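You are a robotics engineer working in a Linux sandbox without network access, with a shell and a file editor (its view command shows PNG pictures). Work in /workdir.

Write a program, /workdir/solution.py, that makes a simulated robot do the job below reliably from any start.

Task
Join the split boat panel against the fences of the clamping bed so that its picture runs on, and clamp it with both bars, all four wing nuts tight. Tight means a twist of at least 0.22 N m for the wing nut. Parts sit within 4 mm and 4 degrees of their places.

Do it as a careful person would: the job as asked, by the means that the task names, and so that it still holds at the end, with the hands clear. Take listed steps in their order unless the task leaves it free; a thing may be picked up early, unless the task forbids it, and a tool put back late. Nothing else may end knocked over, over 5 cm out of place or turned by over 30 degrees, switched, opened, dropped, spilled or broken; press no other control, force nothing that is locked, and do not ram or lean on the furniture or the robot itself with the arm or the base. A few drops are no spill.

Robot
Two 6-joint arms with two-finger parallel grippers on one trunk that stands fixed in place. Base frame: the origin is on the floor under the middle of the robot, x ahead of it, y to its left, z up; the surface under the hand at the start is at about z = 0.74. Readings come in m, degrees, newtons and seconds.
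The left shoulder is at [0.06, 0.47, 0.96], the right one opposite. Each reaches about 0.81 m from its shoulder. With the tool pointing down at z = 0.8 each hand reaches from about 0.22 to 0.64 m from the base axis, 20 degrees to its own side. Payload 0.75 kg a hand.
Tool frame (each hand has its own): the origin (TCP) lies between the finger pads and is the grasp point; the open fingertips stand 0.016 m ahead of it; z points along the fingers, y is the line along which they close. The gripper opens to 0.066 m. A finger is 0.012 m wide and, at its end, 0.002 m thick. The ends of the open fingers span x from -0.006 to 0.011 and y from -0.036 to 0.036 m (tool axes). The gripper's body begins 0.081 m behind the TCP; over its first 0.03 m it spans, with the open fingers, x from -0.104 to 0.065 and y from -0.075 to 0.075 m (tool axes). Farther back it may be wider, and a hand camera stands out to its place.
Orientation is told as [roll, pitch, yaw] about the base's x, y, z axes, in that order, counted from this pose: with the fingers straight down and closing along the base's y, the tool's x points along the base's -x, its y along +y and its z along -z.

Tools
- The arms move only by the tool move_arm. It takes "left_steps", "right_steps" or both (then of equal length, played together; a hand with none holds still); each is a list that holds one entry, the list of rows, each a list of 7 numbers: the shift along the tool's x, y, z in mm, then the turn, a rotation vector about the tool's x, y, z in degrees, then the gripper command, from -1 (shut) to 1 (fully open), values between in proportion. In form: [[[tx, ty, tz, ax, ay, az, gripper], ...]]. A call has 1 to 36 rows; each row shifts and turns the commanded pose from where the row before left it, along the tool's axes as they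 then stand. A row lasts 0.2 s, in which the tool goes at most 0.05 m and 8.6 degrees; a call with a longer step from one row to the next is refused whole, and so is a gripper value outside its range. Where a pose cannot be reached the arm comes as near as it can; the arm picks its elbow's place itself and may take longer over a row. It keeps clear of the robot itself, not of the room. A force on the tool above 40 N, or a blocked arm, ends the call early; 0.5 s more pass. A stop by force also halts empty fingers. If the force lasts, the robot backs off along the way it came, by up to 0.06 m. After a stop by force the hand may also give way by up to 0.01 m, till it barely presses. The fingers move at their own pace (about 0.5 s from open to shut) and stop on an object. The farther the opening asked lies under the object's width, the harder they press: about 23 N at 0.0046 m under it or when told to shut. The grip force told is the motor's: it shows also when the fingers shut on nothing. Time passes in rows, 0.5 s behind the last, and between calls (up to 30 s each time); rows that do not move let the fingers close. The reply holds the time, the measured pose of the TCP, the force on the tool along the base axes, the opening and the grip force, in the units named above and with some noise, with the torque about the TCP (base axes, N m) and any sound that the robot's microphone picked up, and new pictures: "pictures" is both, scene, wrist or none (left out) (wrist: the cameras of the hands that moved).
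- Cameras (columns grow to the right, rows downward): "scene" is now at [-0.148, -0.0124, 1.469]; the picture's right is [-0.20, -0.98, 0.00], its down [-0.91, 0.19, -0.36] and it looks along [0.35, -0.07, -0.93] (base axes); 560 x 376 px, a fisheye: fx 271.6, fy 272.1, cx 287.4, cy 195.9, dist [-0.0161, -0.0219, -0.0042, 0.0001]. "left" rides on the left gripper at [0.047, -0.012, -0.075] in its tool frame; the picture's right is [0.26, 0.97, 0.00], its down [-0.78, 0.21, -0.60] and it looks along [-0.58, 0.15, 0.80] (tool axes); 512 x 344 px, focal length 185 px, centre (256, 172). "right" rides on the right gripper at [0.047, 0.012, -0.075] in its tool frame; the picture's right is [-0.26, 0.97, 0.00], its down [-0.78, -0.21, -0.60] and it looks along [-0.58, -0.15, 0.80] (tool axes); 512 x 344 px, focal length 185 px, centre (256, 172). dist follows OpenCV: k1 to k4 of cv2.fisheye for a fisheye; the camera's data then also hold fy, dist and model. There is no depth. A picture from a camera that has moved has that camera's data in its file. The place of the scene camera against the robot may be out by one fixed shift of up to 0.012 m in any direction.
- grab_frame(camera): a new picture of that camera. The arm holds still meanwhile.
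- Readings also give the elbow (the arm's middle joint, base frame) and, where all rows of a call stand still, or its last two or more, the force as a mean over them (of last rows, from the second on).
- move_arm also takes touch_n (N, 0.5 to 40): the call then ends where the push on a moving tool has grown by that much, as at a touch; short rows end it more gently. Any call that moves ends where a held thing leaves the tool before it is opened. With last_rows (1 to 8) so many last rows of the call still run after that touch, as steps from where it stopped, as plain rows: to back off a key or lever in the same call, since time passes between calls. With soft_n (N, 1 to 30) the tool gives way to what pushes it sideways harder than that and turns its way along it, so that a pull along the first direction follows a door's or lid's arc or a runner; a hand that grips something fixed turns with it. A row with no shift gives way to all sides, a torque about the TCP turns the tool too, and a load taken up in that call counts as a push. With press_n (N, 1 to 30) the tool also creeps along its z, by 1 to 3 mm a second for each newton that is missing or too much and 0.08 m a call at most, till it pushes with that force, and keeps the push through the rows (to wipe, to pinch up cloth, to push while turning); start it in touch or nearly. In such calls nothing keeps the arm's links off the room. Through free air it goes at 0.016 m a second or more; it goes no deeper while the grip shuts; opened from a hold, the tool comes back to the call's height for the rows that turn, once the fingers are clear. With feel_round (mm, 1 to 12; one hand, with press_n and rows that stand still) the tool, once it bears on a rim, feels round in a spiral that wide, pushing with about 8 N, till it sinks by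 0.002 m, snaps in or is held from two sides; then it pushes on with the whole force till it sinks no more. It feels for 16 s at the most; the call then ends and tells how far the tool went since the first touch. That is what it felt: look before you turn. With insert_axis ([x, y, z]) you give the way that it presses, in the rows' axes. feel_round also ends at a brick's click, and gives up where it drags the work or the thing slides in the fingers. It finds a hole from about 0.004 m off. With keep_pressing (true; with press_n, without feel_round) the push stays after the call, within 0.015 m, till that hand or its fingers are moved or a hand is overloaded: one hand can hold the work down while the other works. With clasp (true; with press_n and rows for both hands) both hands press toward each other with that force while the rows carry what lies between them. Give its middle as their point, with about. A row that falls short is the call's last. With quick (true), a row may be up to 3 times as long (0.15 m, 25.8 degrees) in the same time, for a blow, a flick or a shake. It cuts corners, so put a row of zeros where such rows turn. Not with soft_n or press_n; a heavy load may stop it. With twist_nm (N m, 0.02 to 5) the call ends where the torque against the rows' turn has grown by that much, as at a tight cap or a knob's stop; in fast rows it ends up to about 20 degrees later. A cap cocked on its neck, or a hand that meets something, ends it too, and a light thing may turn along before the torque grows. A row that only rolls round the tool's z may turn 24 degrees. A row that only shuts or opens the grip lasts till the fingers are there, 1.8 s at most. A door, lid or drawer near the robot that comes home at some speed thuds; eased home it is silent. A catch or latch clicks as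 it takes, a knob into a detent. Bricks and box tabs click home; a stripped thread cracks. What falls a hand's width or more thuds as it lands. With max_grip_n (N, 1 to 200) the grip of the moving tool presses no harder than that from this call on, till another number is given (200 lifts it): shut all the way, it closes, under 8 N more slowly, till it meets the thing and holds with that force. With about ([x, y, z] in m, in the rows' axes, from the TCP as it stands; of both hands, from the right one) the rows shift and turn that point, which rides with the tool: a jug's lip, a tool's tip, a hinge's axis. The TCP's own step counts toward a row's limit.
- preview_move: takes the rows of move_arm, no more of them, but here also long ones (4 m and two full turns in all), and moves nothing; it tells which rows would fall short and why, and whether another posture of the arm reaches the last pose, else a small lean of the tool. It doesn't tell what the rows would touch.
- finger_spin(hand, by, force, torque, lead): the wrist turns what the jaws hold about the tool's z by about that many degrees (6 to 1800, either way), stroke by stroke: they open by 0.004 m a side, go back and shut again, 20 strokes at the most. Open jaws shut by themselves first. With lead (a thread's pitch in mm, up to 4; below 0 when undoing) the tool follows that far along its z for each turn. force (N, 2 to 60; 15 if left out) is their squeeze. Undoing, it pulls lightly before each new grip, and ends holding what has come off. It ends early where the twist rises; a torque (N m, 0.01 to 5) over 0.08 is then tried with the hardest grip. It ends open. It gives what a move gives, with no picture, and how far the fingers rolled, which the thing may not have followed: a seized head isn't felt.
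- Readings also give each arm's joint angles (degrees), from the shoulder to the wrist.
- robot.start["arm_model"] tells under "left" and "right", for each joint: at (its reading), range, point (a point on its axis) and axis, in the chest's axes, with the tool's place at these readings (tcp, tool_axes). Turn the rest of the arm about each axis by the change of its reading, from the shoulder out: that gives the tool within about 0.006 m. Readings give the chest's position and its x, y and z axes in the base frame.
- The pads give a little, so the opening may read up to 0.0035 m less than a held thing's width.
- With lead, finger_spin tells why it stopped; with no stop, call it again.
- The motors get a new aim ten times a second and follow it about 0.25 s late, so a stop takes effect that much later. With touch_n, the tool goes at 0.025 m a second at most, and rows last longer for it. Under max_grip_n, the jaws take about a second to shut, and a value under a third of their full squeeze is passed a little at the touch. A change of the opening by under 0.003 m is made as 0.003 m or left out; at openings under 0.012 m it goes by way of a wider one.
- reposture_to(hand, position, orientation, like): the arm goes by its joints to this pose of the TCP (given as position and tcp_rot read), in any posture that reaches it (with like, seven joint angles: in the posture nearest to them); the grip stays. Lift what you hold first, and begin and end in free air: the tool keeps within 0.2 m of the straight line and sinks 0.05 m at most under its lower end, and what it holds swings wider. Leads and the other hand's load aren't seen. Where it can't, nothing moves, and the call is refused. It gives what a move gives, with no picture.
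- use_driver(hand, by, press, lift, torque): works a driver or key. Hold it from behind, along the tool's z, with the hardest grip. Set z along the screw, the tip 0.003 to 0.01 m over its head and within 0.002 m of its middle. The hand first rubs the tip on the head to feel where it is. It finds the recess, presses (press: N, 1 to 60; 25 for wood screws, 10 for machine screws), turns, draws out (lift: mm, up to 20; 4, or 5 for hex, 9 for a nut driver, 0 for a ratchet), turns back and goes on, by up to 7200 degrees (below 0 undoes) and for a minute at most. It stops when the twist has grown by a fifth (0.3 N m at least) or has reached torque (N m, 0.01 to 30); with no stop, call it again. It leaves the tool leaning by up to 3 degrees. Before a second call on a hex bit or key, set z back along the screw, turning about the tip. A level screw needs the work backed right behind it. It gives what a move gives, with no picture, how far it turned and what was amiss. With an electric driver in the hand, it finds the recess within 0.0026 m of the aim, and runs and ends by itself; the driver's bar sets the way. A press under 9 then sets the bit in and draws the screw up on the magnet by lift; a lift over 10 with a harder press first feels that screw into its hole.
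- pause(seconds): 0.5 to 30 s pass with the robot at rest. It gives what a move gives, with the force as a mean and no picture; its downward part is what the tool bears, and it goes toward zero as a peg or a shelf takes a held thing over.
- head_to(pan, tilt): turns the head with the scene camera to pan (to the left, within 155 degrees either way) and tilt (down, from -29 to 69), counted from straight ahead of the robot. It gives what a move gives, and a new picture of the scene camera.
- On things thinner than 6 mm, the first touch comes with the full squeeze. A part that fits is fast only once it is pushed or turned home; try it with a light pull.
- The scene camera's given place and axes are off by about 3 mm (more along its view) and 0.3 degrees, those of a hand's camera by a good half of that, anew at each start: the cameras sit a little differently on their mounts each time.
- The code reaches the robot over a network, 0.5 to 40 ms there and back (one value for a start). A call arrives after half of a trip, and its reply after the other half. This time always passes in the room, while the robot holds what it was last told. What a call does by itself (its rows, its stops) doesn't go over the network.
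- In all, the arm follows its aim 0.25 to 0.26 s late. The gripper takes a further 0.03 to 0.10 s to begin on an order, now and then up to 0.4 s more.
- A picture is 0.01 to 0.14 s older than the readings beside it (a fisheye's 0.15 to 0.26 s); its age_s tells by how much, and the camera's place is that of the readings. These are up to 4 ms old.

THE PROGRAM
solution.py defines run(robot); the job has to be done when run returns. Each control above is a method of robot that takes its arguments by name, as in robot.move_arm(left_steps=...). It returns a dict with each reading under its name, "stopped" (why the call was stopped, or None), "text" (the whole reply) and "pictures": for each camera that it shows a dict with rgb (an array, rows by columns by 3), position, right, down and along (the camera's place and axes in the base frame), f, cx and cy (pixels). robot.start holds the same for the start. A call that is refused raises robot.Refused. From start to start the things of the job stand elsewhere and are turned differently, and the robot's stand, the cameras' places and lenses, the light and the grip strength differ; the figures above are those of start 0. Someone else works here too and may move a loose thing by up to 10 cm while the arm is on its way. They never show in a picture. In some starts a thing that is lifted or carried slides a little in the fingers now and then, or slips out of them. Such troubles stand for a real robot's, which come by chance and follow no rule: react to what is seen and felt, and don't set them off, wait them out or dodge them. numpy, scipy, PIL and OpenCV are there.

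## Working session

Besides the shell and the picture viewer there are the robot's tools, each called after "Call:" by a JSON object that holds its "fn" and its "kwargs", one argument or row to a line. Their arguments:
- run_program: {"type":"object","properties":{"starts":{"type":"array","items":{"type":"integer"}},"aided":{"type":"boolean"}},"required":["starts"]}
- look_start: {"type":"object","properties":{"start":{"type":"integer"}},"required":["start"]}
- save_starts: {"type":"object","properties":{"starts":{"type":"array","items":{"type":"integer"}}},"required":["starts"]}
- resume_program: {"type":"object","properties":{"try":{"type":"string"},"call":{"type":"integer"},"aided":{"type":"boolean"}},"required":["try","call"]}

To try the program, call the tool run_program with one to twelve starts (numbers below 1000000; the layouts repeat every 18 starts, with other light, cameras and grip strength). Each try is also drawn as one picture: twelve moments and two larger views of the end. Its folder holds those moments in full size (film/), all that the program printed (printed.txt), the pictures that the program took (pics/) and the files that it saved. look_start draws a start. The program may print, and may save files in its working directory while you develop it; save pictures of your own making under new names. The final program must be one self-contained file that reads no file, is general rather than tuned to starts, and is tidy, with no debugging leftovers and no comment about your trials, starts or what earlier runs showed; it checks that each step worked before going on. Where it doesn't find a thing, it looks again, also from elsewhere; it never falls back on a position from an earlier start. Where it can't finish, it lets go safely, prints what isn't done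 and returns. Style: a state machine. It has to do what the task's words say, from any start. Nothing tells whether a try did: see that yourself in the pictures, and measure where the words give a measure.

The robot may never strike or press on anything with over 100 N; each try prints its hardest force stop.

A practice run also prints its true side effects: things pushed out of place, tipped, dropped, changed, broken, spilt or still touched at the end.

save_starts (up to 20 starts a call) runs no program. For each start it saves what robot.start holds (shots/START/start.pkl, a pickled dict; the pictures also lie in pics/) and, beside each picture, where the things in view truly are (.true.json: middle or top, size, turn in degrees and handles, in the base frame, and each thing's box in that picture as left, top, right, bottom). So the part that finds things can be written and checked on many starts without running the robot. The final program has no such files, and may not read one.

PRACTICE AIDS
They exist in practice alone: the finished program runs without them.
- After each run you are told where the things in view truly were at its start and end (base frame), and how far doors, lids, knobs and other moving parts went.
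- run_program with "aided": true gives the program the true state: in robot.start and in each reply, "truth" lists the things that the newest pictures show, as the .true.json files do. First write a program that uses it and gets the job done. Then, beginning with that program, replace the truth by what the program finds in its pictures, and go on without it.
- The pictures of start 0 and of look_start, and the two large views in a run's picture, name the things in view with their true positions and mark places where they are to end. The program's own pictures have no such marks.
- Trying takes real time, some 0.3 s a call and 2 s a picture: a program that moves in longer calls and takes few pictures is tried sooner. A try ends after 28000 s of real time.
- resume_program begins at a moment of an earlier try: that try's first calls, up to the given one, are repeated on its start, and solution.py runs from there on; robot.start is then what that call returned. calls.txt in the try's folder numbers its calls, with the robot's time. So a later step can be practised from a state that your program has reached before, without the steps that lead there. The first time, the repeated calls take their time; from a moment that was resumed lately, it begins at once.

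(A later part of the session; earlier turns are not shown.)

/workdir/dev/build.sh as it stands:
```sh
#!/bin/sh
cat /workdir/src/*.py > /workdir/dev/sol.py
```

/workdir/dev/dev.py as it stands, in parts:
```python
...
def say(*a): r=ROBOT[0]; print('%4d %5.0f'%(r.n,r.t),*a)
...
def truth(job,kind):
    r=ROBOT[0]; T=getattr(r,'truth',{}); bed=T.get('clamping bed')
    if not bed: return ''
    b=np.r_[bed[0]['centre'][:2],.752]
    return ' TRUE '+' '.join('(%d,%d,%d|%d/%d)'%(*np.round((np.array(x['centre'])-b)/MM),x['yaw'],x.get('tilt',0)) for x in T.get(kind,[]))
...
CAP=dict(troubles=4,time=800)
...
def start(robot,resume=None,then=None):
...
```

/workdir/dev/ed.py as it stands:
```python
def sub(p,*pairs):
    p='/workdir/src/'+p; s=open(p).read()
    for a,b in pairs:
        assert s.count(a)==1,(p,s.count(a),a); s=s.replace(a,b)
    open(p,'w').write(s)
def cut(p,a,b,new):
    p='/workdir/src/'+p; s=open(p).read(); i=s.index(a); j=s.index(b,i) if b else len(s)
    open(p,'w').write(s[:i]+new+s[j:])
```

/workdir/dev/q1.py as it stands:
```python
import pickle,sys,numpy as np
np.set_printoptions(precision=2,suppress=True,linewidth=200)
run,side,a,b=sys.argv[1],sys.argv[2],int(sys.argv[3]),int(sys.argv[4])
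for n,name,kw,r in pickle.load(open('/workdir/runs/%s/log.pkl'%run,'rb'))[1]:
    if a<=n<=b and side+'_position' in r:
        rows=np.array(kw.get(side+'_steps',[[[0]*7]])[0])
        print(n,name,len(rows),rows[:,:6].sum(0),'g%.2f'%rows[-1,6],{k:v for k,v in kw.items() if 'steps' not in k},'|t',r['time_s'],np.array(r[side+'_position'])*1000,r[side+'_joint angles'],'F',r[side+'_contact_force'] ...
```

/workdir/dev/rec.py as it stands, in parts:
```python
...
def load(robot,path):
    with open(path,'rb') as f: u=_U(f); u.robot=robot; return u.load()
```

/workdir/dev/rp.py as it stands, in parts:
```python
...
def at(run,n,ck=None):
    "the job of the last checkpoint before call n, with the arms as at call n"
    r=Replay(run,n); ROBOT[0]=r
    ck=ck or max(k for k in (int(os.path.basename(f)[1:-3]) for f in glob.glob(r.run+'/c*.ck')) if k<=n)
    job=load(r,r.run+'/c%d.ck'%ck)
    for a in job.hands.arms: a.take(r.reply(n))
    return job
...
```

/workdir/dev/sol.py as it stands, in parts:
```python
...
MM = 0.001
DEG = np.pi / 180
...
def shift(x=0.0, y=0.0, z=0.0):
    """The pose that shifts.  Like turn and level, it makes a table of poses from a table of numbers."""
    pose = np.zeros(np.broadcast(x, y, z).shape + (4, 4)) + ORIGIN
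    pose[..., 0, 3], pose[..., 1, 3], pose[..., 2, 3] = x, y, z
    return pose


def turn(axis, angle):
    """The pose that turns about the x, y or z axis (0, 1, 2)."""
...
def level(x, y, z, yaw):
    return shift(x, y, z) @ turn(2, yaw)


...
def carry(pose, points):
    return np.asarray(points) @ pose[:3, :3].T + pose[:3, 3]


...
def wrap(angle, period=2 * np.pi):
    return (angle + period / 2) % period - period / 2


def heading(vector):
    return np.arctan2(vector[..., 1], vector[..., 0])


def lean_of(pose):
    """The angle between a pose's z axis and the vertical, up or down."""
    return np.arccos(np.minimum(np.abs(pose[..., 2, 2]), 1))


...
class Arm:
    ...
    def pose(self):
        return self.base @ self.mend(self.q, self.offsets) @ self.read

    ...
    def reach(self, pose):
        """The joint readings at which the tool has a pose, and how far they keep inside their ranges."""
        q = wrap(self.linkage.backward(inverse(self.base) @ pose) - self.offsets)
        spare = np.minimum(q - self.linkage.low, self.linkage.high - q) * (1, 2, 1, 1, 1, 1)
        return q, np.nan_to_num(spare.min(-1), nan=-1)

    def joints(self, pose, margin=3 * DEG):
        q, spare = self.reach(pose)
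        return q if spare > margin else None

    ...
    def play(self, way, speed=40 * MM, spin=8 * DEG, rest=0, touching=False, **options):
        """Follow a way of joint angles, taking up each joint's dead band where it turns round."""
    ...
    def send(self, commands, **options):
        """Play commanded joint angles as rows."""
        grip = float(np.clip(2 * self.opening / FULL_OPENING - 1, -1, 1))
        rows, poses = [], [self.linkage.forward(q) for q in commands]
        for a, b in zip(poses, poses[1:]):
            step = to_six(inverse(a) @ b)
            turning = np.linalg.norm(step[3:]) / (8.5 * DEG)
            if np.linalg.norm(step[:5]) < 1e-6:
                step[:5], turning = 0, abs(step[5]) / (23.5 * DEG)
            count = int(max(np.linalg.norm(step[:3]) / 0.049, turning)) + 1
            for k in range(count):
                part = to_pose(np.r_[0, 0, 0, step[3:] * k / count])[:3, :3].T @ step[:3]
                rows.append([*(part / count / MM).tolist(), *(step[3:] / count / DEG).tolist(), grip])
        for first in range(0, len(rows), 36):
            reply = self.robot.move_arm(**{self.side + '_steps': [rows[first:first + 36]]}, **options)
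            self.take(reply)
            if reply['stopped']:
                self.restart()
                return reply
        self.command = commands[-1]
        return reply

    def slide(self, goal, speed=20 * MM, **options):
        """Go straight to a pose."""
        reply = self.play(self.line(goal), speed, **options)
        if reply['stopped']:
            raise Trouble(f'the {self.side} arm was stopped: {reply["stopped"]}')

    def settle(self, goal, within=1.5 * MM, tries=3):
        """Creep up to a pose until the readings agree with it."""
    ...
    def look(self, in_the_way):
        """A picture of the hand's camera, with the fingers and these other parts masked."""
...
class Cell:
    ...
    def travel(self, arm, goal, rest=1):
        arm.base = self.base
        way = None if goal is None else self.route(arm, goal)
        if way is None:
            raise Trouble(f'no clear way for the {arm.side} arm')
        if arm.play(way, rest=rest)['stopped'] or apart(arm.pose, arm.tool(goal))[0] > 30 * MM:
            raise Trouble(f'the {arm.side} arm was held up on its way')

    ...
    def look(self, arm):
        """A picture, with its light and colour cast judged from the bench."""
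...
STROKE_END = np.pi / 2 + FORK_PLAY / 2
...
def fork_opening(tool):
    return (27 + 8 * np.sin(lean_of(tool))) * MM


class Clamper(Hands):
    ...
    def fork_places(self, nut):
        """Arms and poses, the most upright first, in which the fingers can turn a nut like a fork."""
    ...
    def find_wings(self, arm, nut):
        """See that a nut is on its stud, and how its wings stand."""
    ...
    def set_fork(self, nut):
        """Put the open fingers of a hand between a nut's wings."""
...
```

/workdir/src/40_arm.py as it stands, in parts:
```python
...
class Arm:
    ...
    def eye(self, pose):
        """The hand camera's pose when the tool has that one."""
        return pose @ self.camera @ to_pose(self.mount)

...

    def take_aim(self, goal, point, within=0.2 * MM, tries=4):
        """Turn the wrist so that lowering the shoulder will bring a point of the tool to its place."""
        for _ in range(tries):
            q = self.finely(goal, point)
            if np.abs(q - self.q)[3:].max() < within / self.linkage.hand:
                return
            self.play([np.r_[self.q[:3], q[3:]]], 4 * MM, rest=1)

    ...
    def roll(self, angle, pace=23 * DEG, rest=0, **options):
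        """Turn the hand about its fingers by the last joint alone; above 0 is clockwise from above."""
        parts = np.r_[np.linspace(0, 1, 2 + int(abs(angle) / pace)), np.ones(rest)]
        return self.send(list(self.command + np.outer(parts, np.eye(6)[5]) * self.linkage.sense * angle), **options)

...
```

```bash
cd /workdir/dev; python3 q1.py 024_start41 right 363 405 | grep move_arm | sed 's/move_arm//; s/{}//; s/None//' | cut -c1-220; python3 - <<'E'
import pickle
for n,name,kw,r in pickle.load(open('/workdir/runs/024_start41/log.pkl','rb'))[1]:
    if n in(361,399): 
        t=r['truth']; t=t['things'] if isinstance(t,dict) else t
        print([x for x in t if x['name']=='wing nut'][-2:])
E
```

```text
363  3 [-1.47 -2.54 11.22 -0.11 -0.16  0.87] g-0.07  |t 598.4 [559.8 -51.1 866.6] [39.6, 52.9, 0.0, 45.5, 1.4, 57.9, 27.3] F [-16.1, -13.2, 0.2] M [-0.1, 0.0, 0.05] w 0.031 0.0 
364  4 [-2.94 -0.38 31.23  0.3  -0.08 -0.43] g-0.07  |t 599.7 [573.4 -42.6 839.2] [39.5, 59.8, 0.0, 37.3, 1.1, 58.9, 27.4] F [-17.3, -14.2, -0.5] M [0.09, -0.22, 0.02] w 0.031 0.1 
365  2 [ 1.66  3.83 -0.15 -0.37  0.28 -0.13] g-0.07  |t 600.6 [573.  -41.8 839. ] [39.5, 60.1, 0.0, 36.9, 1.3, 59.3, 27.4] F [-18.5, -15.6, -0.3] M [0.11, -0.26, 0.03] w 0.031 0.1 
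366  1 [ 0.  0.  0.  0.  0. 22.] g-0.07  |t 601.4 [572.  -40.4 839. ] [39.6, 60.1, 0.0, 36.7, 1.6, 59.3, 48.5] F [-18.3, -15.1, 0.1] M [0.11, -0.23, 0.02] w 0.031 0.1 
368  1 [ 0.  0.  0.  0.  0. 22.] g-0.07  |t 602.1 [572.4 -40.  839.3] [39.6, 60.1, 0.0, 36.8, 1.6, 59.1, 70.6] F [-12.1, -11.3, 1.8] M [0.13, -0.05, -0.01] w 0.031 0.0 
370  1 [ 0.  0.  0.  0.  0. 22.] g-0.07  |t 602.9 [572.3 -40.3 838.8] [39.6, 60.2, 0.0, 36.6, 1.6, 59.3, 92.4] F [-17.0, -13.5, -0.3] M [0.09, -0.25, 0.06] w 0.0314 0.9 
372  1 [ 0.  0.  0.  0.  0. 22.] g-0.07  |t 603.6 [570.2 -36.8 838.7] [39.9, 60.2, 0.0, 36.7, 1.7, 59.0, 114.4] F [-13.5, -10.4, 0.2] M [0.09, -0.27, 0.03] w 0.0314 1.7 
374  1 [  0.   0.   0.   0.   0. -21.] g-0.07  |t 604.4 [570.3 -37.8 838.6] [39.8, 60.1, 0.0, 37.0, 1.7, 58.9, 94.9] F [4.6, 3.9, 2.2] M [-0.13, 0.17, 0.03] w 0.031 0.1 
375  3 [  2.17  17.27 -26.67  -2.67   0.23  -0.07] g-0.07  |t 605.5 [570.7 -38.2 840.9] [39.8, 60.0, 0.0, 36.7, 1.7, 59.3, 94.5] F [10.2, 8.7, -3.8] M [-0.02, 0.0, 0.0] w 0.031 0.0 
376  1 [0. 0. 0. 0. 0. 0.] g0.82  |t 606.4 [571.4 -38.9 841.4] [39.8, 60.1, 0.0, 36.4, 1.4, 59.6, 94.5] F [-2.2, 0.1, -6.2] M [0.24, -0.15, 0.02] w 0.06 0.0 
377  9 [   0.      0.      0.      0.      0.   -205.57] g0.82  |t 608.8 [572.2 -38.6 843.9] [39.8, 59.8, 0.0, 36.5, 1.2, 59.4, -110.2] F [-2.4, -2.0, -5.0] M [0.14, -0.17, 0.0] w 0.06 0.1 
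378  1 [0. 0. 0. 0. 0. 0.] g-0.07  |t 609.7 [571.8 -38.3 844.1] [39.8, 59.7, 0.0, 36.7, 1.4, 59.3, -111.0] F [13.6, 10.7, -1.9] M [-0.24, 0.2, 0.01] w 0.031 0.1 
379  2 [-5.22 15.54 23.08 -2.23 -0.84  0.06] g-0.07  |t 610.6 [572.3 -38.4 844.9] [39.8, 59.7, 0.0, 36.7, 1.1, 59.2, -111.0] F [-5.0, -4.9, 1.4] M [0.01, 0.08, 0.0] w 0.031 0.1 
380  1 [ 0.  0.  0.  0.  0. 22.] g-0.07  |t 611.4 [571.3 -38.  843.8] [39.8, 60.0, 0.0, 36.1, 1.5, 59.7, -89.7] F [-18.5, -15.9, 0.2] M [0.08, -0.25, 0.01] w 0.031 0.1 
382  1 [ 0.  0.  0.  0.  0. 22.] g-0.07  |t 612.3 [571.8 -36.6 843.4] [39.8, 59.9, 0.0, 36.6, 1.6, 58.9, -67.7] F [8.3, 8.0, 3.2] M [-0.1, 0.14, 0.04] w 0.0312 0.5 
384  1 [ 0.  0.  0.  0.  0. 22.] g-0.07  |t 613.3 [572.4 -36.8 844. ] [39.9, 60.0, 0.0, 36.3, 1.4, 59.1, -45.6] F [1.8, 1.2, 2.3] M [-0.08, -0.08, 0.07] w 0.0312 0.5 
386  1 [ 0.  0.  0.  0.  0. 22.] g-0.07  |t 614.0 [573.7 -35.6 846.5] [39.9, 59.9, 0.0, 36.1, 1.4, 58.8, -24.3] F [8.4, 8.0, 7.4] M [-0.24, 0.06, 0.05] w 0.0313 0.7 
388  1 [ 0.  0.  0.  0.  0. 22.] g-0.07  |t 614.9 [575.4 -35.9 849.7] [39.8, 59.8, 0.0, 35.8, 1.2, 58.9, -2.0] F [-4.1, -3.1, 6.8] M [-0.03, -0.38, 0.07] w 0.031 0.1 
390  1 [ 0.  0.  0.  0.  0. 22.] g-0.07  |t 615.6 [577.1 -37.5 852.3] [39.6, 59.5, 0.0, 36.0, 1.4, 58.8, 19.5] F [9.4, 7.9, 9.7] M [-0.23, 0.02, 0.04] w 0.0307 0.0 
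392  1 [ 0.  0.  0.  0.  0. 22.] g-0.07  |t 616.4 [576.9 -40.  849.8] [39.4, 59.7, 0.0, 35.9, 1.4, 59.3, 42.0] F [0.6, -0.4, 3.5] M [0.14, -0.24, 0.03] w 0.031 0.1 
394  1 [ 0.  0.  0.  0.  0. 22.] g-0.07  |t 617.2 [576.1 -41.4 846.7] [39.4, 59.8, 0.0, 36.3, 1.4, 59.4, 64.0] F [-5.0, -6.8, 2.2] M [0.16, -0.09, 0.04] w 0.0311 0.4 
396  1 [ 0.  0.  0.  0.  0. 22.] g-0.07  |t 617.9 [576.3 -42.8 846.1] [39.3, 59.9, 0.0, 36.1, 1.4, 59.7, 85.6] F [2.0, -0.4, 4.3] M [-0.06, -0.02, 0.09] w 0.0314 1.5 
398  1 [ 0.  0.  0.  0.  0. 22.] g-0.07  |t 618.7 [575.7 -43.3 844. ] [39.2, 59.8, 0.0, 36.5, 1.5, 59.4, 107.5] F [5.0, 3.3, 4.0] M [-0.29, 0.18, 0.04] w 0.0311 0.4 
400  1 [  0.   0.   0.   0.   0. -21.] g-0.07  |t 619.4 [574.3 -40.6 843.6] [39.5, 59.9, 0.0, 36.6, 1.5, 59.2, 88.4] F [-0.6, -0.8, 2.2] M [-0.07, 0.0, -0.02] w 0.031 0.0 
401  3 [  0.17  16.46 -25.14  -2.53  -0.07  -0.06] g-0.07  |t 620.5 [573.6 -40.3 844.7] [39.5, 59.6, 0.0, 36.9, 1.6, 59.1, 87.7] F [21.9, 17.4, -2.2] M [-0.18, 0.21, -0.03] w 0.031 0.1 
402  1 [0. 0. 0. 0. 0. 0.] g0.82  |t 621.5 [573.5 -40.4 844.7] [39.5, 59.7, 0.0, 36.7, 1.5, 59.2, 87.8] F [7.3, 5.1, -4.4] M [0.18, -0.18, 0.01] w 0.06 0.2 
403  9 [   0.      0.      0.      0.      0.   -198.91] g0.82  |t 623.8 [573.2 -40.  844.3] [39.6, 59.5, 0.0, 37.2, 1.5, 58.7, -110.5] F [21.8, 17.1, -2.7] M [-0.1, 0.23, 0.02] w 0.06 0.2 
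404  1 [0. 0. 0. 0. 0. 0.] g-0.07  |t 624.7 [573.1 -40.1 845.2] [39.6, 59.6, 0.0, 36.7, 1.5, 59.3, -111.1] F [-2.1, -2.6, -5.7] M [0.13, -0.26, -0.04] w 0.031 0.1 
405  2 [-4.9  14.68 21.85 -2.11 -0.79  0.06] g-0.07  |t 625.6 [573.3 -39.7 845.8] [39.6, 59.6, 0.0, 36.8, 1.4, 59.2, -111.1] F [-6.1, -6.0, 2.2] M [-0.2, 0.12, 0.04] w 0.031 0.0 
[{'name': 'wing nut', 'centre': [0.574, -0.029, 0.831], 'size': [0.042, 0.018, 0.024], 'yaw': 11.0, 'tilt': 0, 'foot_top_z': [0.819, 0.843]}, {'name': 'wing nut', 'centre': [0.44, -0.507, 0.761], 'size': [0.042, 0.018, 0.024], 'yaw': -176.0, 'tilt': 90, 'foot_top_z': [0.752, 0.77]}]
[{'name': 'wing nut', 'centre': [0.574, -0.029, 0.831], 'size': [0.042, 0.018, 0.024], 'yaw': 160.0, 'tilt': 0, 'foot_top_z': [0.819, 0.843]}, {'name': 'wing nut', 'centre': [0.44, -0.507, 0.761], 'size': [0.042, 0.018, 0.024], 'yaw': -176.0, 'tilt': 90, 'foot_top_z': [0.752, 0.77]}]
```

```bash
cd /workdir; cat > solution.py <<'E'
import sys; sys.path.insert(0,'/workdir/dev')
import dev
from dev import *
TIP=np.array([4,0,15.5])*MM
def nudged(arm,q0,target):
    free=np.eye(6)[[2,3,4]]
    return q0+least_squares(lambda c:carry(arm.tool(q0+c@free),TIP)-target,np.zeros(3),method='lm').x@free
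def then(job):
    h=job.hands
    nut=[n for n in job.nuts if not n.known and n.pose is not None and n.pose[2,3]>0.05][0]
    nut.known=True; nut.pose=level(.055,.115,.067,0)
    arm,place=next(h.fork_places(nut))
    arm.opening=0.03
    h.travel(arm, arm.joints(place @ shift(z=-APPROACH) @ turn(2, -2.4), 0.0), rest=2)
    h.find_wings(arm,nut)
    arm.opening=0
    centre=np.array([55,115,67+13])*MM
    a0=heading(nut.pose[:3,0])+np.pi/2
    R=17*MM
    tool=place@turn(2,-np.pi/2)
    tool=shift(*(centre+R*np.array([np.cos(a0),np.sin(a0),0])-carry(tool,TIP)))@tool
    arm.slide(shift(z=30*MM)@tool); arm.settle(shift(z=20*MM)@tool); arm.settle(tool)
    q0=arm.q
    a=a0
    for k in range(16):
        n=3 if k<8 else 12
        angles=a-np.arange(1,n+1)*30*DEG; a=angles[-1]
        way=[nudged(arm,q0,centre+R*np.array([np.cos(x),np.sin(x),0])) for x in angles]
        arm.play(way,9*MM,touching=True)
        t=carry(arm.pose,TIP)-centre
        h.look(arm); say('asked %d'%(wrap(a)/DEG),'got %d r %.1f z %.1f'%(heading(t)/DEG,np.hypot(*t[:2])/MM,t[2]/MM),(arm.q-way[-1])/DEG,truth(h,'wing nut'))
def run(robot):
    dev.CAP.update(troubles=2,time=330)
    dev.start(robot,resume=('021_start41',359),then=then)
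E
```

```text
(no output)
```

Call:
{"fn": "resume_program", "kwargs": {
  "try": "021_start41",
  "call": 359,
  "aided": true
}}

```text
start 41: the program ran to its end; ended at 592 s after 2 calls; force stops 0; side effects: none; picture: runs/025_start41/film.png
truly, at the start (base frame, m): sun piece middle [0.528, -0.433, 0.762], turned -90.0 degrees; red sail piece middle [0.528, 0.066, 0.762], turned -90.0 degrees; white sail piece middle [0.528, -0.35, 0.762], turned -90.0 degrees; sprig piece middle [0.528, 0.152, 0.762], turned -90.0 degrees; clamping bar middle [0.368, 0.015, 0.762], turned -90.0 degrees; clamping bar middle [0.368, -0.305, 0.762], turned -90.0 degrees; wing nut middle [0.592, 0.239, 0.761], turned -5.0 degrees; wing nut middle [0.393, 0.198, 0.761], turned 128.0 degrees; wing nut middle [0.44, -0.506, 0.761], turned -177.0 degrees; clamping bed middle [0.523, -0.145, 0.786], turned -90.0 degrees; clamp work board middle [0.493, -0.145, 0.749], turned -90.0 degrees; blue work t-shirt middle [0.532, 0.402, 0.784], its own corners (two of the hem, then the upper outer ends) [[0.626, 0.41, 0.744], [0.522, 0.383, 0.742], [0.613, 0.531, 0.752], [0.601, 0.343, 0.741]], the middle of its top edge [0.422, 0.434, 0.744], 12% lying open
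truly, at the end (base frame, m): sun piece middle [0.519, -0.084, 0.782], turned -89.0 degrees; red sail piece middle [0.52, -0.121, 0.782], turned -89.0 degrees; white sail piece middle [0.521, -0.164, 0.782], turned -89.0 degrees; sprig piece middle [0.521, -0.203, 0.782], turned -89.0 degrees; clamping bar middle [0.465, -0.146, 0.802], turned 91.0 degrees; clamping bar middle [0.576, -0.144, 0.802], turned 91.0 degrees; wing nut middle [0.37, -0.143, 0.764], turned 3.0 degrees; wing nut middle [0.574, -0.029, 0.831], turned 11.0 degrees; wing nut middle [0.44, -0.507, 0.761], turned -176.0 degrees; clamping bed middle [0.52, -0.145, 0.786], turned -89.0 degrees; clamp work board middle [0.491, -0.145, 0.749], turned -90.0 degrees; clamp leaflet middle [0.774, -0.136, 0.873], turned -90.0 degrees; blue work t-shirt middle [0.532, 0.402, 0.784], its own corners (two of the hem, then the upper outer ends) [[0.626, 0.41, 0.744], [0.522, 0.383, 0.742], [0.613, 0.531, 0.752], [0.601, 0.343, 0.741]], the middle of its top edge [0.422, 0.434, 0.744], 12% lying open; folded work t-shirt middle [0.513, 0.746, 0.769], turned -89.0 degrees; folded work t-shirt middle [0.53, 0.751, 0.749], turned -91.0 degrees
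```

```bash
cd /workdir; cut -c1-200 runs/025_start41/out.txt | sed 's/(-150,2,12|3\/0)//; s/(-80,-36.,9|-176\/90)//'
```

```text
 361   592   register [-3.86  0.12 -1.48  0.29  0.14  0.31] s0.76 n242
 361   592   wings (54.5,115.6,68.3|10.6/0.1) s0.55 n68 lean 27 right  TRUE  (54,116,79|11/0) 
Traceback (most recent call last):
  File "/workdir/dev/rec.py", line 21, in recorded
    try: yield r
         ^^^^^^^
  File "/workdir/dev/dev.py", line 67, in start
    (then or (lambda j:j.run(j.choose)))(job)
    ~~~~~~~~~~~~~~~~~~~~~~~~~~~~~~~~~~~~^^^^^
  File "solution.py", line 22, in then
    arm.slide(shift(z=30*MM)@tool); arm.settle(shift(z=20*MM)@tool); arm.settle(tool)
    ~~~~~~~~~^^^^^^^^^^^^^^^^^^^^^
  File "/workdir/dev/sol.py", line 964, in slide
    reply = self.play(self.line(goal), speed, **options)
                      ~~~~~~~~~^^^^^^
  File "/workdir/dev/sol.py", line 909, in line
    raise Trouble(f'the {self.side} arm cannot go that way')
sol.Trouble: the right arm cannot go that way
real 11 cpu 1
```

```bash
cd /workdir; python3 - <<'E'
s=open('solution.py').read()
a=s.index("    tool=shift(*(centre+R"); b=s.index("    a=a0")
s=s[:a]+'''    tool=shift(*(centre+20*MM*Z-carry(tool,TIP)))@tool
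    say(arm.reach(tool)[0]/DEG)
    arm.slide(tool@shift(z=-15*MM)); arm.settle(tool)
    q0=arm.q
    e=centre+R*np.array([np.cos(a0),np.sin(a0),0])
    arm.play([nudged(arm,q0,e+20*MM*Z),nudged(arm,q0,e)],8*MM,rest=1); say((carry(arm.pose,TIP)-e)/MM,arm.q/DEG)
'''+s[b:]
open('solution.py','w').write(s)
E
```

```text
(no output)
```

Call:
{"fn": "resume_program", "kwargs": {
  "try": "021_start41",
  "call": 359,
  "aided": true
}}

```text
start 41: the program ran to its end; ended at 633 s after 39 calls; force stops 0; side effects: clamp nut3 is still touched; picture: runs/026_start41/film.png
truly, at the start (base frame, m): sun piece middle [0.528, -0.433, 0.762], turned -90.0 degrees; red sail piece middle [0.528, 0.066, 0.762], turned -90.0 degrees; white sail piece middle [0.528, -0.35, 0.762], turned -90.0 degrees; sprig piece middle [0.528, 0.152, 0.762], turned -90.0 degrees; clamping bar middle [0.368, 0.015, 0.762], turned -90.0 degrees; clamping bar middle [0.368, -0.305, 0.762], turned -90.0 degrees; wing nut middle [0.592, 0.239, 0.761], turned -5.0 degrees; wing nut middle [0.393, 0.198, 0.761], turned 128.0 degrees; wing nut middle [0.44, -0.506, 0.761], turned -177.0 degrees; clamping bed middle [0.523, -0.145, 0.786], turned -90.0 degrees; clamp work board middle [0.493, -0.145, 0.749], turned -90.0 degrees; blue work t-shirt middle [0.532, 0.402, 0.784], its own corners (two of the hem, then the upper outer ends) [[0.626, 0.41, 0.744], [0.522, 0.383, 0.742], [0.613, 0.531, 0.752], [0.601, 0.343, 0.741]], the middle of its top edge [0.422, 0.434, 0.744], 12% lying open
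truly, at the end (base frame, m): sun piece middle [0.498, -0.094, 0.782], turned -88.0 degrees; red sail piece middle [0.5, -0.131, 0.782], turned -88.0 degrees; white sail piece middle [0.501, -0.174, 0.782], turned -88.0 degrees; sprig piece middle [0.503, -0.213, 0.782], turned -88.0 degrees; clamping bar middle [0.445, -0.157, 0.802], turned 92.0 degrees; clamping bar middle [0.556, -0.152, 0.802], turned 92.0 degrees; wing nut middle [0.351, -0.158, 0.764], turned 5.0 degrees; wing nut middle [0.551, -0.037, 0.83], turned -95.0 degrees; wing nut middle [0.432, -0.519, 0.761], turned -175.0 degrees; clamping bed middle [0.5, -0.154, 0.786], turned -88.0 degrees; clamp work board middle [0.472, -0.156, 0.749], turned -88.0 degrees; clamp leaflet middle [0.774, -0.136, 0.873], turned -90.0 degrees; blue work t-shirt middle [0.532, 0.402, 0.784], its own corners (two of the hem, then the upper outer ends) [[0.626, 0.41, 0.744], [0.522, 0.383, 0.742], [0.613, 0.531, 0.752], [0.601, 0.343, 0.741]], the middle of its top edge [0.422, 0.434, 0.744], 12% lying open; folded work t-shirt middle [0.513, 0.746, 0.769], turned -89.0 degrees; folded work t-shirt middle [0.53, 0.751, 0.749], turned -91.0 degrees
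```

```bash
cd /workdir; cut -c1-200 runs/026_start41/out.txt | sed 's/(-150,2,12|3\/0)//; s/(-80,-36.,9|-176\/90)//'
```

```text
 361   592   register [-4.03  0.02 -1.47  0.27  0.12  0.3 ] s0.75 n237
 361   592   wings (54.6,115.5,68.3|10.6/0.2) s0.53 n67 lean 27 right  TRUE  (54,116,79|11/0) 
 361   592 [ 40.    59.27  34.28   1.02  62.6  -89.65]
 365   597     settle [-0.7  -0.54 -4.28] 0.3
 366   599 [1.54 1.54 9.02] [ 40.04  58.96  38.41   6.01  54.84 -89.48]
 368   600 asked 10 got 51 r 16.2 z -2.7 [ 0.83  0.48 -0.41  0.5  -0.15  0.08]  TRUE  (54,116,79|7/0) 
 370   602 asked -79 got -81 r 14.2 z 1.2 [ 0.2  -0.07 -0.03  0.12 -0.18  0.19]  TRUE  (55,115,79|-10/0) 
 372   603 asked -169 got -160 r 18.3 z -7.6 [-0.06  0.61  0.02 -0.32  0.22  0.34]  TRUE  (55,115,79|-13/0) 
 374   604 asked 100 got 108 r 18.4 z -3.3 [ 0.2   0.2   0.08 -0.06  0.2  -0.04]  TRUE  (55,115,79|-92/0) 
 376   606 asked 10 got 51 r 14.9 z -2.2 [ 0.67  0.27 -0.24  1.11  0.18 -0.11]  TRUE (-151,2,12|3/0) (54,115,79|-163/0) (-81,-361,9|-176/90)
 378   607 asked -79 got -77 r 11.9 z 0.5 [ 0.38  0.07 -0.   -0.1  -0.85  0.21]  TRUE  (55,115,79|165/0) 
 380   608 asked -169 got -165 r 16.8 z -0.7 [-0.09 -0.02  0.16 -0.04 -0.06 -0.22]  TRUE  (55,115,79|164/0) 
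 382   609 asked 100 got 106 r 18.7 z 2.3 [ 0.16 -0.35  0.22  0.09  0.19  0.05]  TRUE  (55,115,78|86/0) 
 384   612 asked 100 got 98 r 14.4 z -3.6 [-0.25  0.44 -0.33  0.18  0.37 -0.12]  TRUE (-150,0,12|4/0) (52,116,78|-12/0) (-74,-362,9|-175/90)
 386   615 asked 100 got 99 r 17.3 z 3.9 [-0.01 -0.3  -0.07  0.06  0.16 -0.11]  TRUE (-150,-2,12|4/0) (51,117,78|-89/0) (-74,-364,9|-175/90)
 388   618 asked 100 got 57 r 6.1 z -6.7 [-0.98  0.56 -0.17 -0.39  0.62 -0.43]  TRUE (-149,-4,12|5/0) (51,117,78|-93/0) (-69,-365,9|-175/90)
 390   621 asked 100 got 102 r 16.2 z -0.7 [ 0.04 -0.11  0.29 -0.31  0.    0.06]  TRUE (-149,-3,12|5/0) (51,117,78|-90/0) (-69,-364,9|-175/90)
 392   624 asked 100 got 87 r 12.3 z -4.3 [-0.4   0.69 -0.67 -0.29  0.38 -0.2 ]  TRUE (-149,-4,12|5/0) (51,117,78|-88/0) (-68,-365,9|-175/90)
 394   628 asked 100 got 100 r 16.2 z 1.4 [-0.04 -0.18  0.05 -0.07  0.21 -0.04]  TRUE (-149,-4,12|5/0) (51,117,78|-94/0) (-68,-365,9|-175/90)
 396   630 asked 100 got 62 r 7.1 z -5.5 [-0.9   0.51 -0.24 -0.44  0.51 -0.08]  TRUE (-149,-4,12|5/0) (51,117,78|-97/0) (-68,-365,9|-175/90)
 398   633 asked 100 got 96 r 14.4 z -0.7 [-0.2   0.21 -0.37 -0.14  0.45 -0.09]  TRUE (-149,-4,12|5/0) (51,117,78|-95/0) (-68,-365,9|-175/90)
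 398   633 END
real 146 cpu 1
```

```bash
cd /workdir/dev; cat > e2.py <<'E'
from ed import *
sub('40_arm.py',
('''    def take_aim(self''','''    def nudge(self, point, place, speed=10 * MM, **options):
        """Bring a point of the tool to a place near by with elbow and wrist alone, which have little play."""
        free = np.eye(6)[2:5]
        change = least_squares(lambda change: carry(self.tool(self.q + change @ free), point) - place, np.zeros(3)).x
        self.play([np.clip(self.q + change @ free, self.linkage.low, self.linkage.high)], speed, **options)

    def take_aim(self'''))
E
python3 e2.py && sh build.sh; cd ..; cat > solution.py <<'E'
import sys; sys.path.insert(0,'/workdir/dev')
import dev
from dev import *
FORK=np.array([0,0,10])*MM
def then(job):
    h=job.hands
    nut=[n for n in job.nuts if not n.known and n.pose is not None and n.pose[2,3]>0.05][0]
    nut.known=True; nut.pose=level(.055,.115,.067,0)
    arm=h.set_fork(nut)
    lean=lean_of(arm.pose); narrow=fork_opening(arm.pose)
    def hold(opening,z):
        arm.opening=opening
        place=np.array([.055,.115,z+4.5*MM+opening/2*np.sin(lean)+5.5*MM*np.cos(lean)])
        arm.nudge(FORK,place,rest=1)
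        if opening<.05: say('     hold',(carry(arm.pose,FORK)-place)/MM,arm.q/DEG,'w',arm.width)
    for stroke in range(14):
        z=max(.067-stroke*.625*MM,.060)
        if stroke<10:
            hold(narrow,z)
            if arm.roll(STROKE_END-arm.rolled,twist_nm=0.25)['stopped']: break
        else:
            hold(narrow,z)
            while arm.rolled<STROKE_END-5*DEG:
                arm.roll(11*DEG)
                if arm.twist>0.25: break
            if arm.twist>0.25: break
        h.look(arm); say(truth(h,'wing nut'))
        hold(58*MM,z)
        arm.roll(-STROKE_END-arm.rolled)
    h.look(arm); say(truth(h,'wing nut'))
def run(robot):
    dev.CAP.update(troubles=2,time=330)
    dev.start(robot,resume=('021_start41',359),then=then)
E
```

```text
(no output)
```

Call:
{"fn": "resume_program", "kwargs": {
  "try": "021_start41",
  "call": 359,
  "aided": true
}}

```text
start 41: the program ran to its end; ended at 698 s after 87 calls; force stops 0; side effects: clamp nut3 is still touched; picture: runs/027_start41/film.png
truly, at the start (base frame, m): sun piece middle [0.528, -0.433, 0.762], turned -90.0 degrees; red sail piece middle [0.528, 0.066, 0.762], turned -90.0 degrees; white sail piece middle [0.528, -0.35, 0.762], turned -90.0 degrees; sprig piece middle [0.528, 0.152, 0.762], turned -90.0 degrees; clamping bar middle [0.368, 0.015, 0.762], turned -90.0 degrees; clamping bar middle [0.368, -0.305, 0.762], turned -90.0 degrees; wing nut middle [0.592, 0.239, 0.761], turned -5.0 degrees; wing nut middle [0.393, 0.198, 0.761], turned 128.0 degrees; wing nut middle [0.44, -0.506, 0.761], turned -177.0 degrees; clamping bed middle [0.523, -0.145, 0.786], turned -90.0 degrees; clamp work board middle [0.493, -0.145, 0.749], turned -90.0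 degrees; blue work t-shirt middle [0.532, 0.402, 0.784], its own corners (two of the hem, then the upper outer ends) [[0.626, 0.41, 0.744], [0.522, 0.383, 0.742], [0.613, 0.531, 0.752], [0.601, 0.343, 0.741]], the middle of its top edge [0.422, 0.434, 0.744], 12% lying open
truly, at the end (base frame, m): sun piece middle [0.524, -0.074, 0.782], turned -89.0 degrees; red sail piece middle [0.525, -0.111, 0.782], turned -89.0 degrees; white sail piece middle [0.525, -0.154, 0.782], turned -89.0 degrees; sprig piece middle [0.526, -0.193, 0.782], turned -89.0 degrees; clamping bar middle [0.47, -0.135, 0.802], turned 91.0 degrees; clamping bar middle [0.58, -0.133, 0.802], turned 90.0 degrees; wing nut middle [0.374, -0.135, 0.764], turned 3.0 degrees; wing nut middle [0.579, -0.019, 0.827], turned -80.0 degrees; wing nut middle [0.446, -0.497, 0.761], turned -176.0 degrees; clamping bed middle [0.525, -0.134, 0.786], turned -89.0 degrees; clamp work board middle [0.494, -0.135, 0.749], turned -89.0 degrees; clamp leaflet middle [0.774, -0.136, 0.873], turned -90.0 degrees; blue work t-shirt middle [0.532, 0.402, 0.784], its own corners (two of the hem, then the upper outer ends) [[0.626, 0.41, 0.744], [0.522, 0.383, 0.742], [0.613, 0.531, 0.752], [0.601, 0.343, 0.741]], the middle of its top edge [0.422, 0.434, 0.744], 12% lying open; folded work t-shirt middle [0.513, 0.746, 0.769], turned -89.0 degrees; folded work t-shirt middle [0.53, 0.751, 0.749], turned -91.0 degrees
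```

```bash
cd /workdir; cut -c1-200 runs/027_start41/out.txt | sed 's/(-150,2,12|3\/0)//; s/(-80,-36.,9|-176\/90)//' | grep -v "roll -2"
```

```text
 361   592   register [-4.02  0.04 -1.51  0.28  0.12  0.3 ] s0.76 n240
 361   592   wings (54.6,115.5,68.3|10.6/0.2) s0.54 n67 lean 27 right  TRUE  (54,116,79|11/0) 
 363   598     settle [-1.22 -0.71 -0.7 ] 0.1
 364   600     settle [ 0.03 -0.6  -0.37] 0.3
 365   601      hold [-0.6   0.94 -0.71] [39.62 60.36 36.66  1.63 58.44 27.5 ] w 0.031
 366   602     roll 83 -> 110.0 lead 0.8 tw 0.09 [ 54.09 120.98  75.39] w 31.2
 367   602  TRUE  (54,116,79|-11/0) 
 370   607      hold [ 0.   -0.9  -1.32] [  39.71   60.55   36.42    0.7    58.82 -111.02] w 0.0302
 371   609     roll 222 -> 109.7 lead 1.3 tw 0.14 [ 53.67 119.48  76.57] w 31.6
 372   609  TRUE  (54,116,79|170/0) 
 375   614      hold [0.07 1.64 4.  ] [  39.79   60.91   34.84    0.98   59.92 -111.08] w 0.0305
 376   617     roll 222 -> 110.7 lead 0.4 tw 0.06 [ 60.43 112.91  81.23] w 30.7
 377   617  TRUE (-151,1,12|3/0) (54,115,78|-22/0) (-81,-363,9|-176/90)
 380   622      hold [ 0.81 -0.19  1.29] [  39.62   60.58   36.19    1.07   58.74 -110.89] w 0.0307
 381   625     roll 222 -> 109.8 lead 1.2 tw 0.10 [ 56.15 117.05  76.28] w 31.3
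 382   625  TRUE (-151,1,12|3/0) (54,115,77|160/0) (-81,-363,9|-176/90)
 385   630      hold [-1.1  -0.48 -1.65] [  39.76   60.38   37.19    0.83   58.19 -110.78] w 0.0302
 386   632     roll 222 -> 110.0 lead 0.8 tw 0.10 [ 52.5  121.46  72.48] w 30.1
 387   632  TRUE (-151,1,12|3/0) (54,115,77|2/0) (-81,-363,9|-176/90)
 390   637      hold [ 0.89 -0.09  4.3 ] [  39.77   60.84   35.26    0.47   59.62 -110.91] w 0.0311
 391   640     roll 222 -> 110.3 lead 0.6 tw -0.03 [ 66.12 111.04  87.9 ] w 30.8
 392   640  TRUE  (54,116,76|168/0) (-82,-361,9|-177/90)
 395   645      hold [-0.5  -0.26 -0.52] [  39.86   60.35   37.34    0.36   57.84 -111.26] w 0.031
 396   648     roll 222 -> 110.2 lead 0.7 tw 0.01 [ 53.42 118.76  71.53] w 31.2
 397   648  TRUE (-150,0,12|3/0) (54,115,75|-18/0) (-78,-362,9|-176/90)
 400   652      hold [0.59 0.01 4.75] [  39.74   60.76   35.58    0.68   59.35 -110.88] w 0.0304
 401   655     roll 222 -> 110.2 lead 0.4 tw 0.05 [ 57.86 115.34  76.93] w 30.2
 402   655  TRUE (-151,-1,12|3/0) (54,116,75|-61/0) (-79,-363,9|-176/90)
 405   659      hold [ 0.   -0.62  1.24] [  39.59   60.7    36.48    1.25   58.59 -111.04] w 0.0302
 406   662     roll 222 -> 110.4 lead 0.6 tw 0.05 [ 55.32 118.77  73.46] w 30.2
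 407   662  TRUE (-151,-1,12|3/0) (54,116,75|-105/0) (-79,-363,9|-176/90)
 410   666      hold [0.5  0.33 1.77] [  39.8    60.71   36.59    0.53   58.15 -110.83] w 0.0302
 411   669     roll 222 -> 110.3 lead 0.4 tw 0.04 [ 57.79 116.92  76.14] w 30.2
 412   669  TRUE (-151,-1,12|3/0) (54,116,75|-105/0) (-79,-363,9|-176/90)
 415   674      hold [1.21 1.03 5.  ] [  39.7    60.85   35.85    0.96   58.63 -111.25] w 0.0302
 416   674     roll 11 -> -101.0 lead 0.8 tw 0.05 [ 58.3  117.44  77.08] w 30.2
 417   675     roll 11 -> -89.6 lead 0.4 tw 0.07 [ 57.68 117.23  76.84] w 30.2
 418   676     roll 11 -> -78.6 lead 0.4 tw 0.01 [ 57.37 116.91  76.7 ] w 30.2
 419   677     roll 11 -> -67.8 lead 0.6 tw 0.04 [ 57.27 117.32  76.41] w 30.2
 420   677     roll 11 -> -56.8 lead 0.6 tw 0.01 [ 57.27 117.22  76.41] w 30.2
 421   678     roll 11 -> -45.6 lead 0.4 tw -0.04 [ 57.17 117.02  76.01] w 30.2
 422   679     roll 11 -> -34.4 lead 0.2 tw -0.01 [ 57.06 116.91  76.29] w 30.2
 423   680     roll 11 -> -23.6 lead 0.4 tw 0.02 [ 56.96 116.69  74.97] w 30.2
 424   680     roll 11 -> -12.7 lead 0.5 tw 0.05 [ 57.06 117.01  76.58] w 30.2
 425   681     roll 11 -> -1.7 lead 0.5 tw 0.04 [ 57.06 117.    75.67] w 30.2
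 426   682     roll 11 -> 9.6 lead 0.2 tw 0.05 [ 57.06 116.18  76.35] w 30.2
 427   683     roll 11 -> 20.2 lead 0.6 tw 0.04 [ 57.38 117.03  75.04] w 30.2
 428   684     roll 11 -> 31.3 lead 0.5 tw 0.01 [ 57.25 117.41  77.07] w 30.2
 429   684     roll 11 -> 42.4 lead 0.4 tw 0.02 [ 57.47 117.75  77.14] w 30.2
 430   685     roll 11 -> 53.3 lead 0.5 tw -0.03 [ 57.27 117.75  77.13] w 30.2
 431   686     roll 11 -> 64.8 lead 0.0 tw -0.01 [ 57.47 116.8   75.7 ] w 30.2
 432   687     roll 11 -> 75.3 lead 0.5 tw 0.05 [ 57.16 117.    75.58] w 30.2
 433   687     roll 11 -> 86.3 lead 0.5 tw 0.00 [ 56.76 116.81  75.47] w 30.2
 434   688     roll 11 -> 97.2 lead 0.6 tw 0.01 [ 56.74 116.79  75.43] w 30.2
 435   689     roll 11 -> 108.1 lead 0.7 tw 0.06 [ 56.97 116.93  75.82] w 30.2
 436   689  TRUE (-151,-1,12|3/0) (54,116,75|-105/0) (-79,-363,9|-176/90)
 439   693      hold [-1.41  0.7   1.9 ] [  39.64   60.58   36.96    1.67   58.16 -110.96] w 0.0302
 440   694     roll 11 -> -100.8 lead 0.8 tw 0.11 [ 54.39 119.61  72.93] w 30.5
 441   695     roll 11 -> -89.8 lead 0.8 tw 0.15 [ 52.55 121.88  73.22] w 30.7
 442   695     roll 11 -> -78.6 lead 0.6 tw 0.05 [ 51.22 123.43  73.99] w 30.5
 443   696     roll 11 -> -67.8 lead 0.8 tw 0.19 [ 51.14 125.84  74.92] w 30.6
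 444   697     roll 11 -> -56.8 lead 0.8 tw 0.19 [ 50.   127.79  75.41] w 30.5
 445   698     roll 11 -> -46.3 lead 1.3 tw 0.28 [ 49.51 130.19  77.12] w 30.4
 446   698  TRUE (-151,-1,12|3/0) (54,115,75|-80/0) (-79,-363,9|-176/90)
 446   698 END
real 242 cpu 1
```

```bash
cd /workdir/dev; cat > q3.py <<'E'
import pickle,sys
for n,name,kw,r in pickle.load(open('/workdir/runs/%s/log.pkl'%sys.argv[1],'rb'))[1]:
    if name=='grab_frame' and r.get('truth'): 
        t=r['truth']; t=t['things'] if isinstance(t,dict) else t
        print(n,[(x['name'][:12],x['centre'][:2],x['yaw']) for x in t if x['name'] in('clamping bed','clamp work board')],[(x['centre'],x['yaw']) for x in t if x['name']=='wing nut' and x['centre'][2]>.8])
E
python3 q3.py 027_start41; python3 q1.py 027_start41 right 383 412 | grep move_arm | sed 's/move_arm//; s/{}//; s/None//' | cut -c1-220;  python3 - <<'E'
from rp import *
job=at('021_start41',359); l=job.hands.arms[1].linkage; print(l.upper,l.fore,l.hand,l.crank/DEG,l.low/DEG,l.high/DEG)
E
```

```text
361 [('clamping bed', [0.52, -0.145], -89.0), ('clamp work b', [0.491, -0.145], -90.0)] [([0.574, -0.029, 0.831], 11.0)]
367 [('clamping bed', [0.52, -0.145], -89.0), ('clamp work b', [0.491, -0.145], -90.0)] [([0.574, -0.029, 0.831], -11.0)]
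372 [('clamping bed', [0.52, -0.145], -89.0), ('clamp work b', [0.491, -0.145], -90.0)] [([0.574, -0.029, 0.831], 170.0)]
377 [('clamping bed', [0.521, -0.144], -90.0), ('clamp work b', [0.491, -0.145], -90.0)] [([0.575, -0.029, 0.83], -22.0)]
382 [('clamping bed', [0.521, -0.144], -90.0), ('clamp work b', [0.491, -0.145], -90.0)] [([0.575, -0.029, 0.829], 160.0)]
387 [('clamping bed', [0.521, -0.144], -90.0), ('clamp work b', [0.491, -0.145], -90.0)] [([0.575, -0.029, 0.829], 2.0)]
392 [('clamping bed', [0.522, -0.145], -90.0), ('clamp work b', [0.493, -0.144], -90.0)] [([0.576, -0.029, 0.828], 168.0)]
397 [('clamping bed', [0.518, -0.145], -89.0), ('clamp work b', [0.489, -0.145], -89.0)] [([0.572, -0.03, 0.827], -18.0)]
402 [('clamping bed', [0.525, -0.134], -89.0), ('clamp work b', [0.494, -0.135], -89.0)] [([0.579, -0.018, 0.827], -61.0)]
407 [('clamping bed', [0.525, -0.134], -89.0), ('clamp work b', [0.494, -0.135], -89.0)] [([0.579, -0.018, 0.827], -105.0)]
412 [('clamping bed', [0.525, -0.134], -89.0), ('clamp work b', [0.494, -0.135], -89.0)] [([0.579, -0.018, 0.827], -105.0)]
436 [('clamping bed', [0.525, -0.134], -89.0), ('clamp work b', [0.494, -0.135], -89.0)] [([0.579, -0.018, 0.827], -105.0)]
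446 [('clamping bed', [0.525, -0.134], -89.0), ('clamp work b', [0.494, -0.135], -89.0)] [([0.579, -0.019, 0.827], -80.0)]
383  2 [ 0.94  3.68 -6.47 -0.05 -0.16 -0.13] g0.76  |t 626.2 [573.6 -39.  842. ] [39.7, 60.8, 0.0, 34.8, 1.1, 60.4, 110.7] F [-19.1, -15.1, 0.5] M [0.19, -0.17, 0.0] w 0.0582 0.1 
384  10 [   0.      0.      0.      0.      0.   -221.85] g0.76  |t 628.8 [573.9 -39.  841.1] [39.7, 60.7, 0.0, 35.3, 0.9, 59.9, -110.3] F [-0.6, -0.1, 1.6] M [-0.13, 0.09, 0.03] w 0.0582 0.0 
385  2 [-0.86  5.41  8.55 -0.18  0.23 -0.13] g-0.07  |t 629.7 [573.3 -40.  834.9] [39.7, 60.4, 0.0, 37.1, 0.8, 58.2, -110.9] F [5.2, 4.1, 3.4] M [-0.14, 0.28, -0.03] w 0.0302 0.1 
386  10 [  0.     0.     0.     0.     0.   221.78] g-0.07 {'twist_nm': 0.25} |t 632.2 [570.  -34.8 833.1] [40.3, 60.5, 0.0, 37.3, 0.9, 57.7, 109.9] F [6.4, 9.1, 7.0] M [-0.21, -0.01, 0.04] w 0.0301 0.1 
388  3 [ -3.27   9.96 -11.03  -1.12  -1.62  -1.11] g0.76  |t 633.4 [577.8 -43.9 838.4] [39.8, 60.9, 0.0, 35.3, -1.3, 59.7, 110.8] F [-14.9, -11.5, -0.6] M [0.24, -0.15, -0.03] w 0.0581 0.0 
389  10 [   0.      0.      0.      0.      0.   -221.87] g0.76  |t 636.1 [579.7 -44.5 842.1] [39.8, 61.0, 0.0, 34.7, -1.8, 60.2, -110.9] F [-3.1, -2.0, 1.4] M [-0.18, 0.13, -0.01] w 0.0581 0.1 
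390  2 [-7.52  0.67  4.62  0.51 -1.84  1.09] g-0.07  |t 637.0 [575.3 -39.6 840.2] [39.8, 60.8, 0.0, 35.3, 0.4, 59.6, -110.9] F [5.1, 4.7, 2.9] M [-0.27, 0.15, 0.05] w 0.0311 0.1 
391  10 [  0.     0.     0.     0.     0.   221.91] g-0.07 {'twist_nm': 0.25} |t 639.9 [583.3 -45.  848.1] [39.1, 60.2, 0.0, 35.2, 0.1, 59.3, 110.1] F [-2.2, -6.0, 3.7] M [0.19, -0.13, 0.0] w 0.0308 0.0 
393  3 [ 6.37 -7.58  3.45  1.63  2.06  1.51] g0.76  |t 641.1 [570.5 -36.  839.8] [39.6, 60.4, 0.0, 36.3, 3.2, 59.2, 111.1] F [-2.8, -3.1, 2.8] M [0.11, -0.2, 0.01] w 0.0578 0.1 
394  10 [   0.      0.      0.      0.      0.   -222.23] g0.76  |t 643.8 [565.1 -34.1 834.7] [39.9, 60.6, 0.0, 36.6, 3.5, 59.5, -110.6] F [-12.9, -9.2, 1.2] M [-0.03, -0.02, -0.09] w 0.058 0.8 
395  3 [ 9.82  2.17  1.72 -0.34  2.9  -1.67] g-0.07  |t 645.0 [573.9 -39.8 834.7] [39.8, 60.5, 0.0, 37.1, 0.4, 57.9, -111.4] F [4.0, 4.1, 3.9] M [-0.13, 0.24, 0.05] w 0.031 0.1 
396  10 [  0.     0.     0.     0.     0.   222.26] g-0.07 {'twist_nm': 0.25} |t 647.5 [570.9 -37.4 832.2] [40.1, 60.6, 0.0, 37.3, 0.6, 57.9, 110.1] F [-7.6, -3.7, 1.9] M [-0.15, 0.19, 0.02] w 0.0312 0.5 
398  3 [ -0.75   8.01 -10.38  -0.66  -0.85  -0.59] g0.76  |t 648.6 [576.8 -42.9 837.3] [39.8, 60.8, 0.0, 35.8, -0.9, 59.3, 111.0] F [-8.1, -5.5, -0.5] M [0.16, -0.07, 0.03] w 0.0582 0.0 
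399  10 [   0.      0.      0.      0.      0.   -222.17] g0.76  |t 651.2 [577.8 -43.6 840.4] [39.7, 60.9, 0.0, 35.0, -1.0, 60.0, -110.3] F [-9.2, -7.8, 1.0] M [-0.02, 0.05, 0.0] w 0.0582 0.1 
400  2 [-6.81  1.06  5.1   0.48 -1.62  0.98] g-0.07  |t 652.1 [575.  -39.5 839.4] [39.7, 60.8, 0.0, 35.6, 0.6, 59.3, -110.9] F [5.7, 4.8, 3.1] M [-0.23, 0.21, -0.01] w 0.0304 0.4 
401  10 [  0.     0.     0.     0.     0.   221.88] g-0.07 {'twist_nm': 0.25} |t 654.6 [575.3 -40.7 837.6] [39.6, 60.9, 0.0, 35.6, 0.9, 59.4, 110.1] F [-11.9, -9.6, 0.0] M [0.04, -0.11, 0.04] w 0.0302 0.1 
403  2 [ 3.38  2.88 -5.54  0.02  0.62  0.3 ] g0.76  |t 655.6 [574.2 -39.3 839.1] [39.5, 61.0, 0.0, 35.1, 1.6, 59.9, 110.5] F [-14.3, -12.5, -1.1] M [0.13, -0.29, 0.03] w 0.0582 0.1 
404  10 [   0.      0.      0.      0.      0.   -221.68] g0.76  |t 658.2 [574.5 -39.1 840.9] [39.6, 60.9, 0.0, 34.9, 1.4, 60.0, -110.4] F [-3.6, -3.8, 1.1] M [-0.12, 0.12, 0.02] w 0.0582 0.0 
405  2 [-0.56  5.3   7.79 -0.26  0.24 -0.13] g-0.07  |t 659.3 [574.4 -40.1 835.3] [39.6, 60.7, 0.0, 36.5, 1.2, 58.5, -111.1] F [-6.5, -5.3, 1.1] M [0.02, 0.02, 0.01] w 0.0302 0.1 
406  10 [  0.     0.     0.     0.     0.   222.04] g-0.07 {'twist_nm': 0.25} |t 661.8 [572.8 -37.4 834.1] [39.8, 60.7, 0.0, 36.7, 1.3, 58.1, 110.3] F [-10.4, -7.4, 0.2] M [0.12, -0.23, 0.02] w 0.0302 0.0 
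408  2 [-0.06  6.22 -7.97 -0.56 -0.55 -0.46] g0.76  |t 662.8 [574.4 -38.8 839.7] [39.8, 61.0, 0.0, 35.0, 0.6, 59.8, 111.0] F [-15.4, -11.9, -0.8] M [0.18, -0.21, 0.01] w 0.0582 0.0 
409  10 [   0.      0.      0.      0.      0.   -222.17] g0.76  |t 665.3 [576.2 -38.4 842.9] [39.8, 60.9, 0.0, 34.6, 0.4, 59.9, -110.4] F [6.9, 7.4, 2.4] M [-0.25, 0.16, -0.01] w 0.0582 0.1 
410  2 [-2.39  4.81  7.62 -0.17 -0.24  0.12] g-0.07  |t 666.2 [574.9 -39.2 835.1] [39.8, 60.7, 0.0, 36.7, 0.6, 58.1, -110.9] F [7.2, 6.6, 3.7] M [-0.2, 0.16, 0.0] w 0.0302 0.1 
411  10 [  0.     0.     0.     0.     0.   221.83] g-0.07 {'twist_nm': 0.25} |t 669.0 [575.2 -39.2 836.7] [39.7, 60.8, 0.0, 36.1, 0.8, 58.6, 110.3] F [-2.7, -0.8, 2.0] M [-0.08, 0.07, 0.04] w 0.0302 0.0 
0.3058633354947925 0.2999858996686344 0.1998174416811506 11.232460042264927 [-175. -104.   22. -175.    9. -175.] [175.  70. 178. 175. 126. 175.]
```

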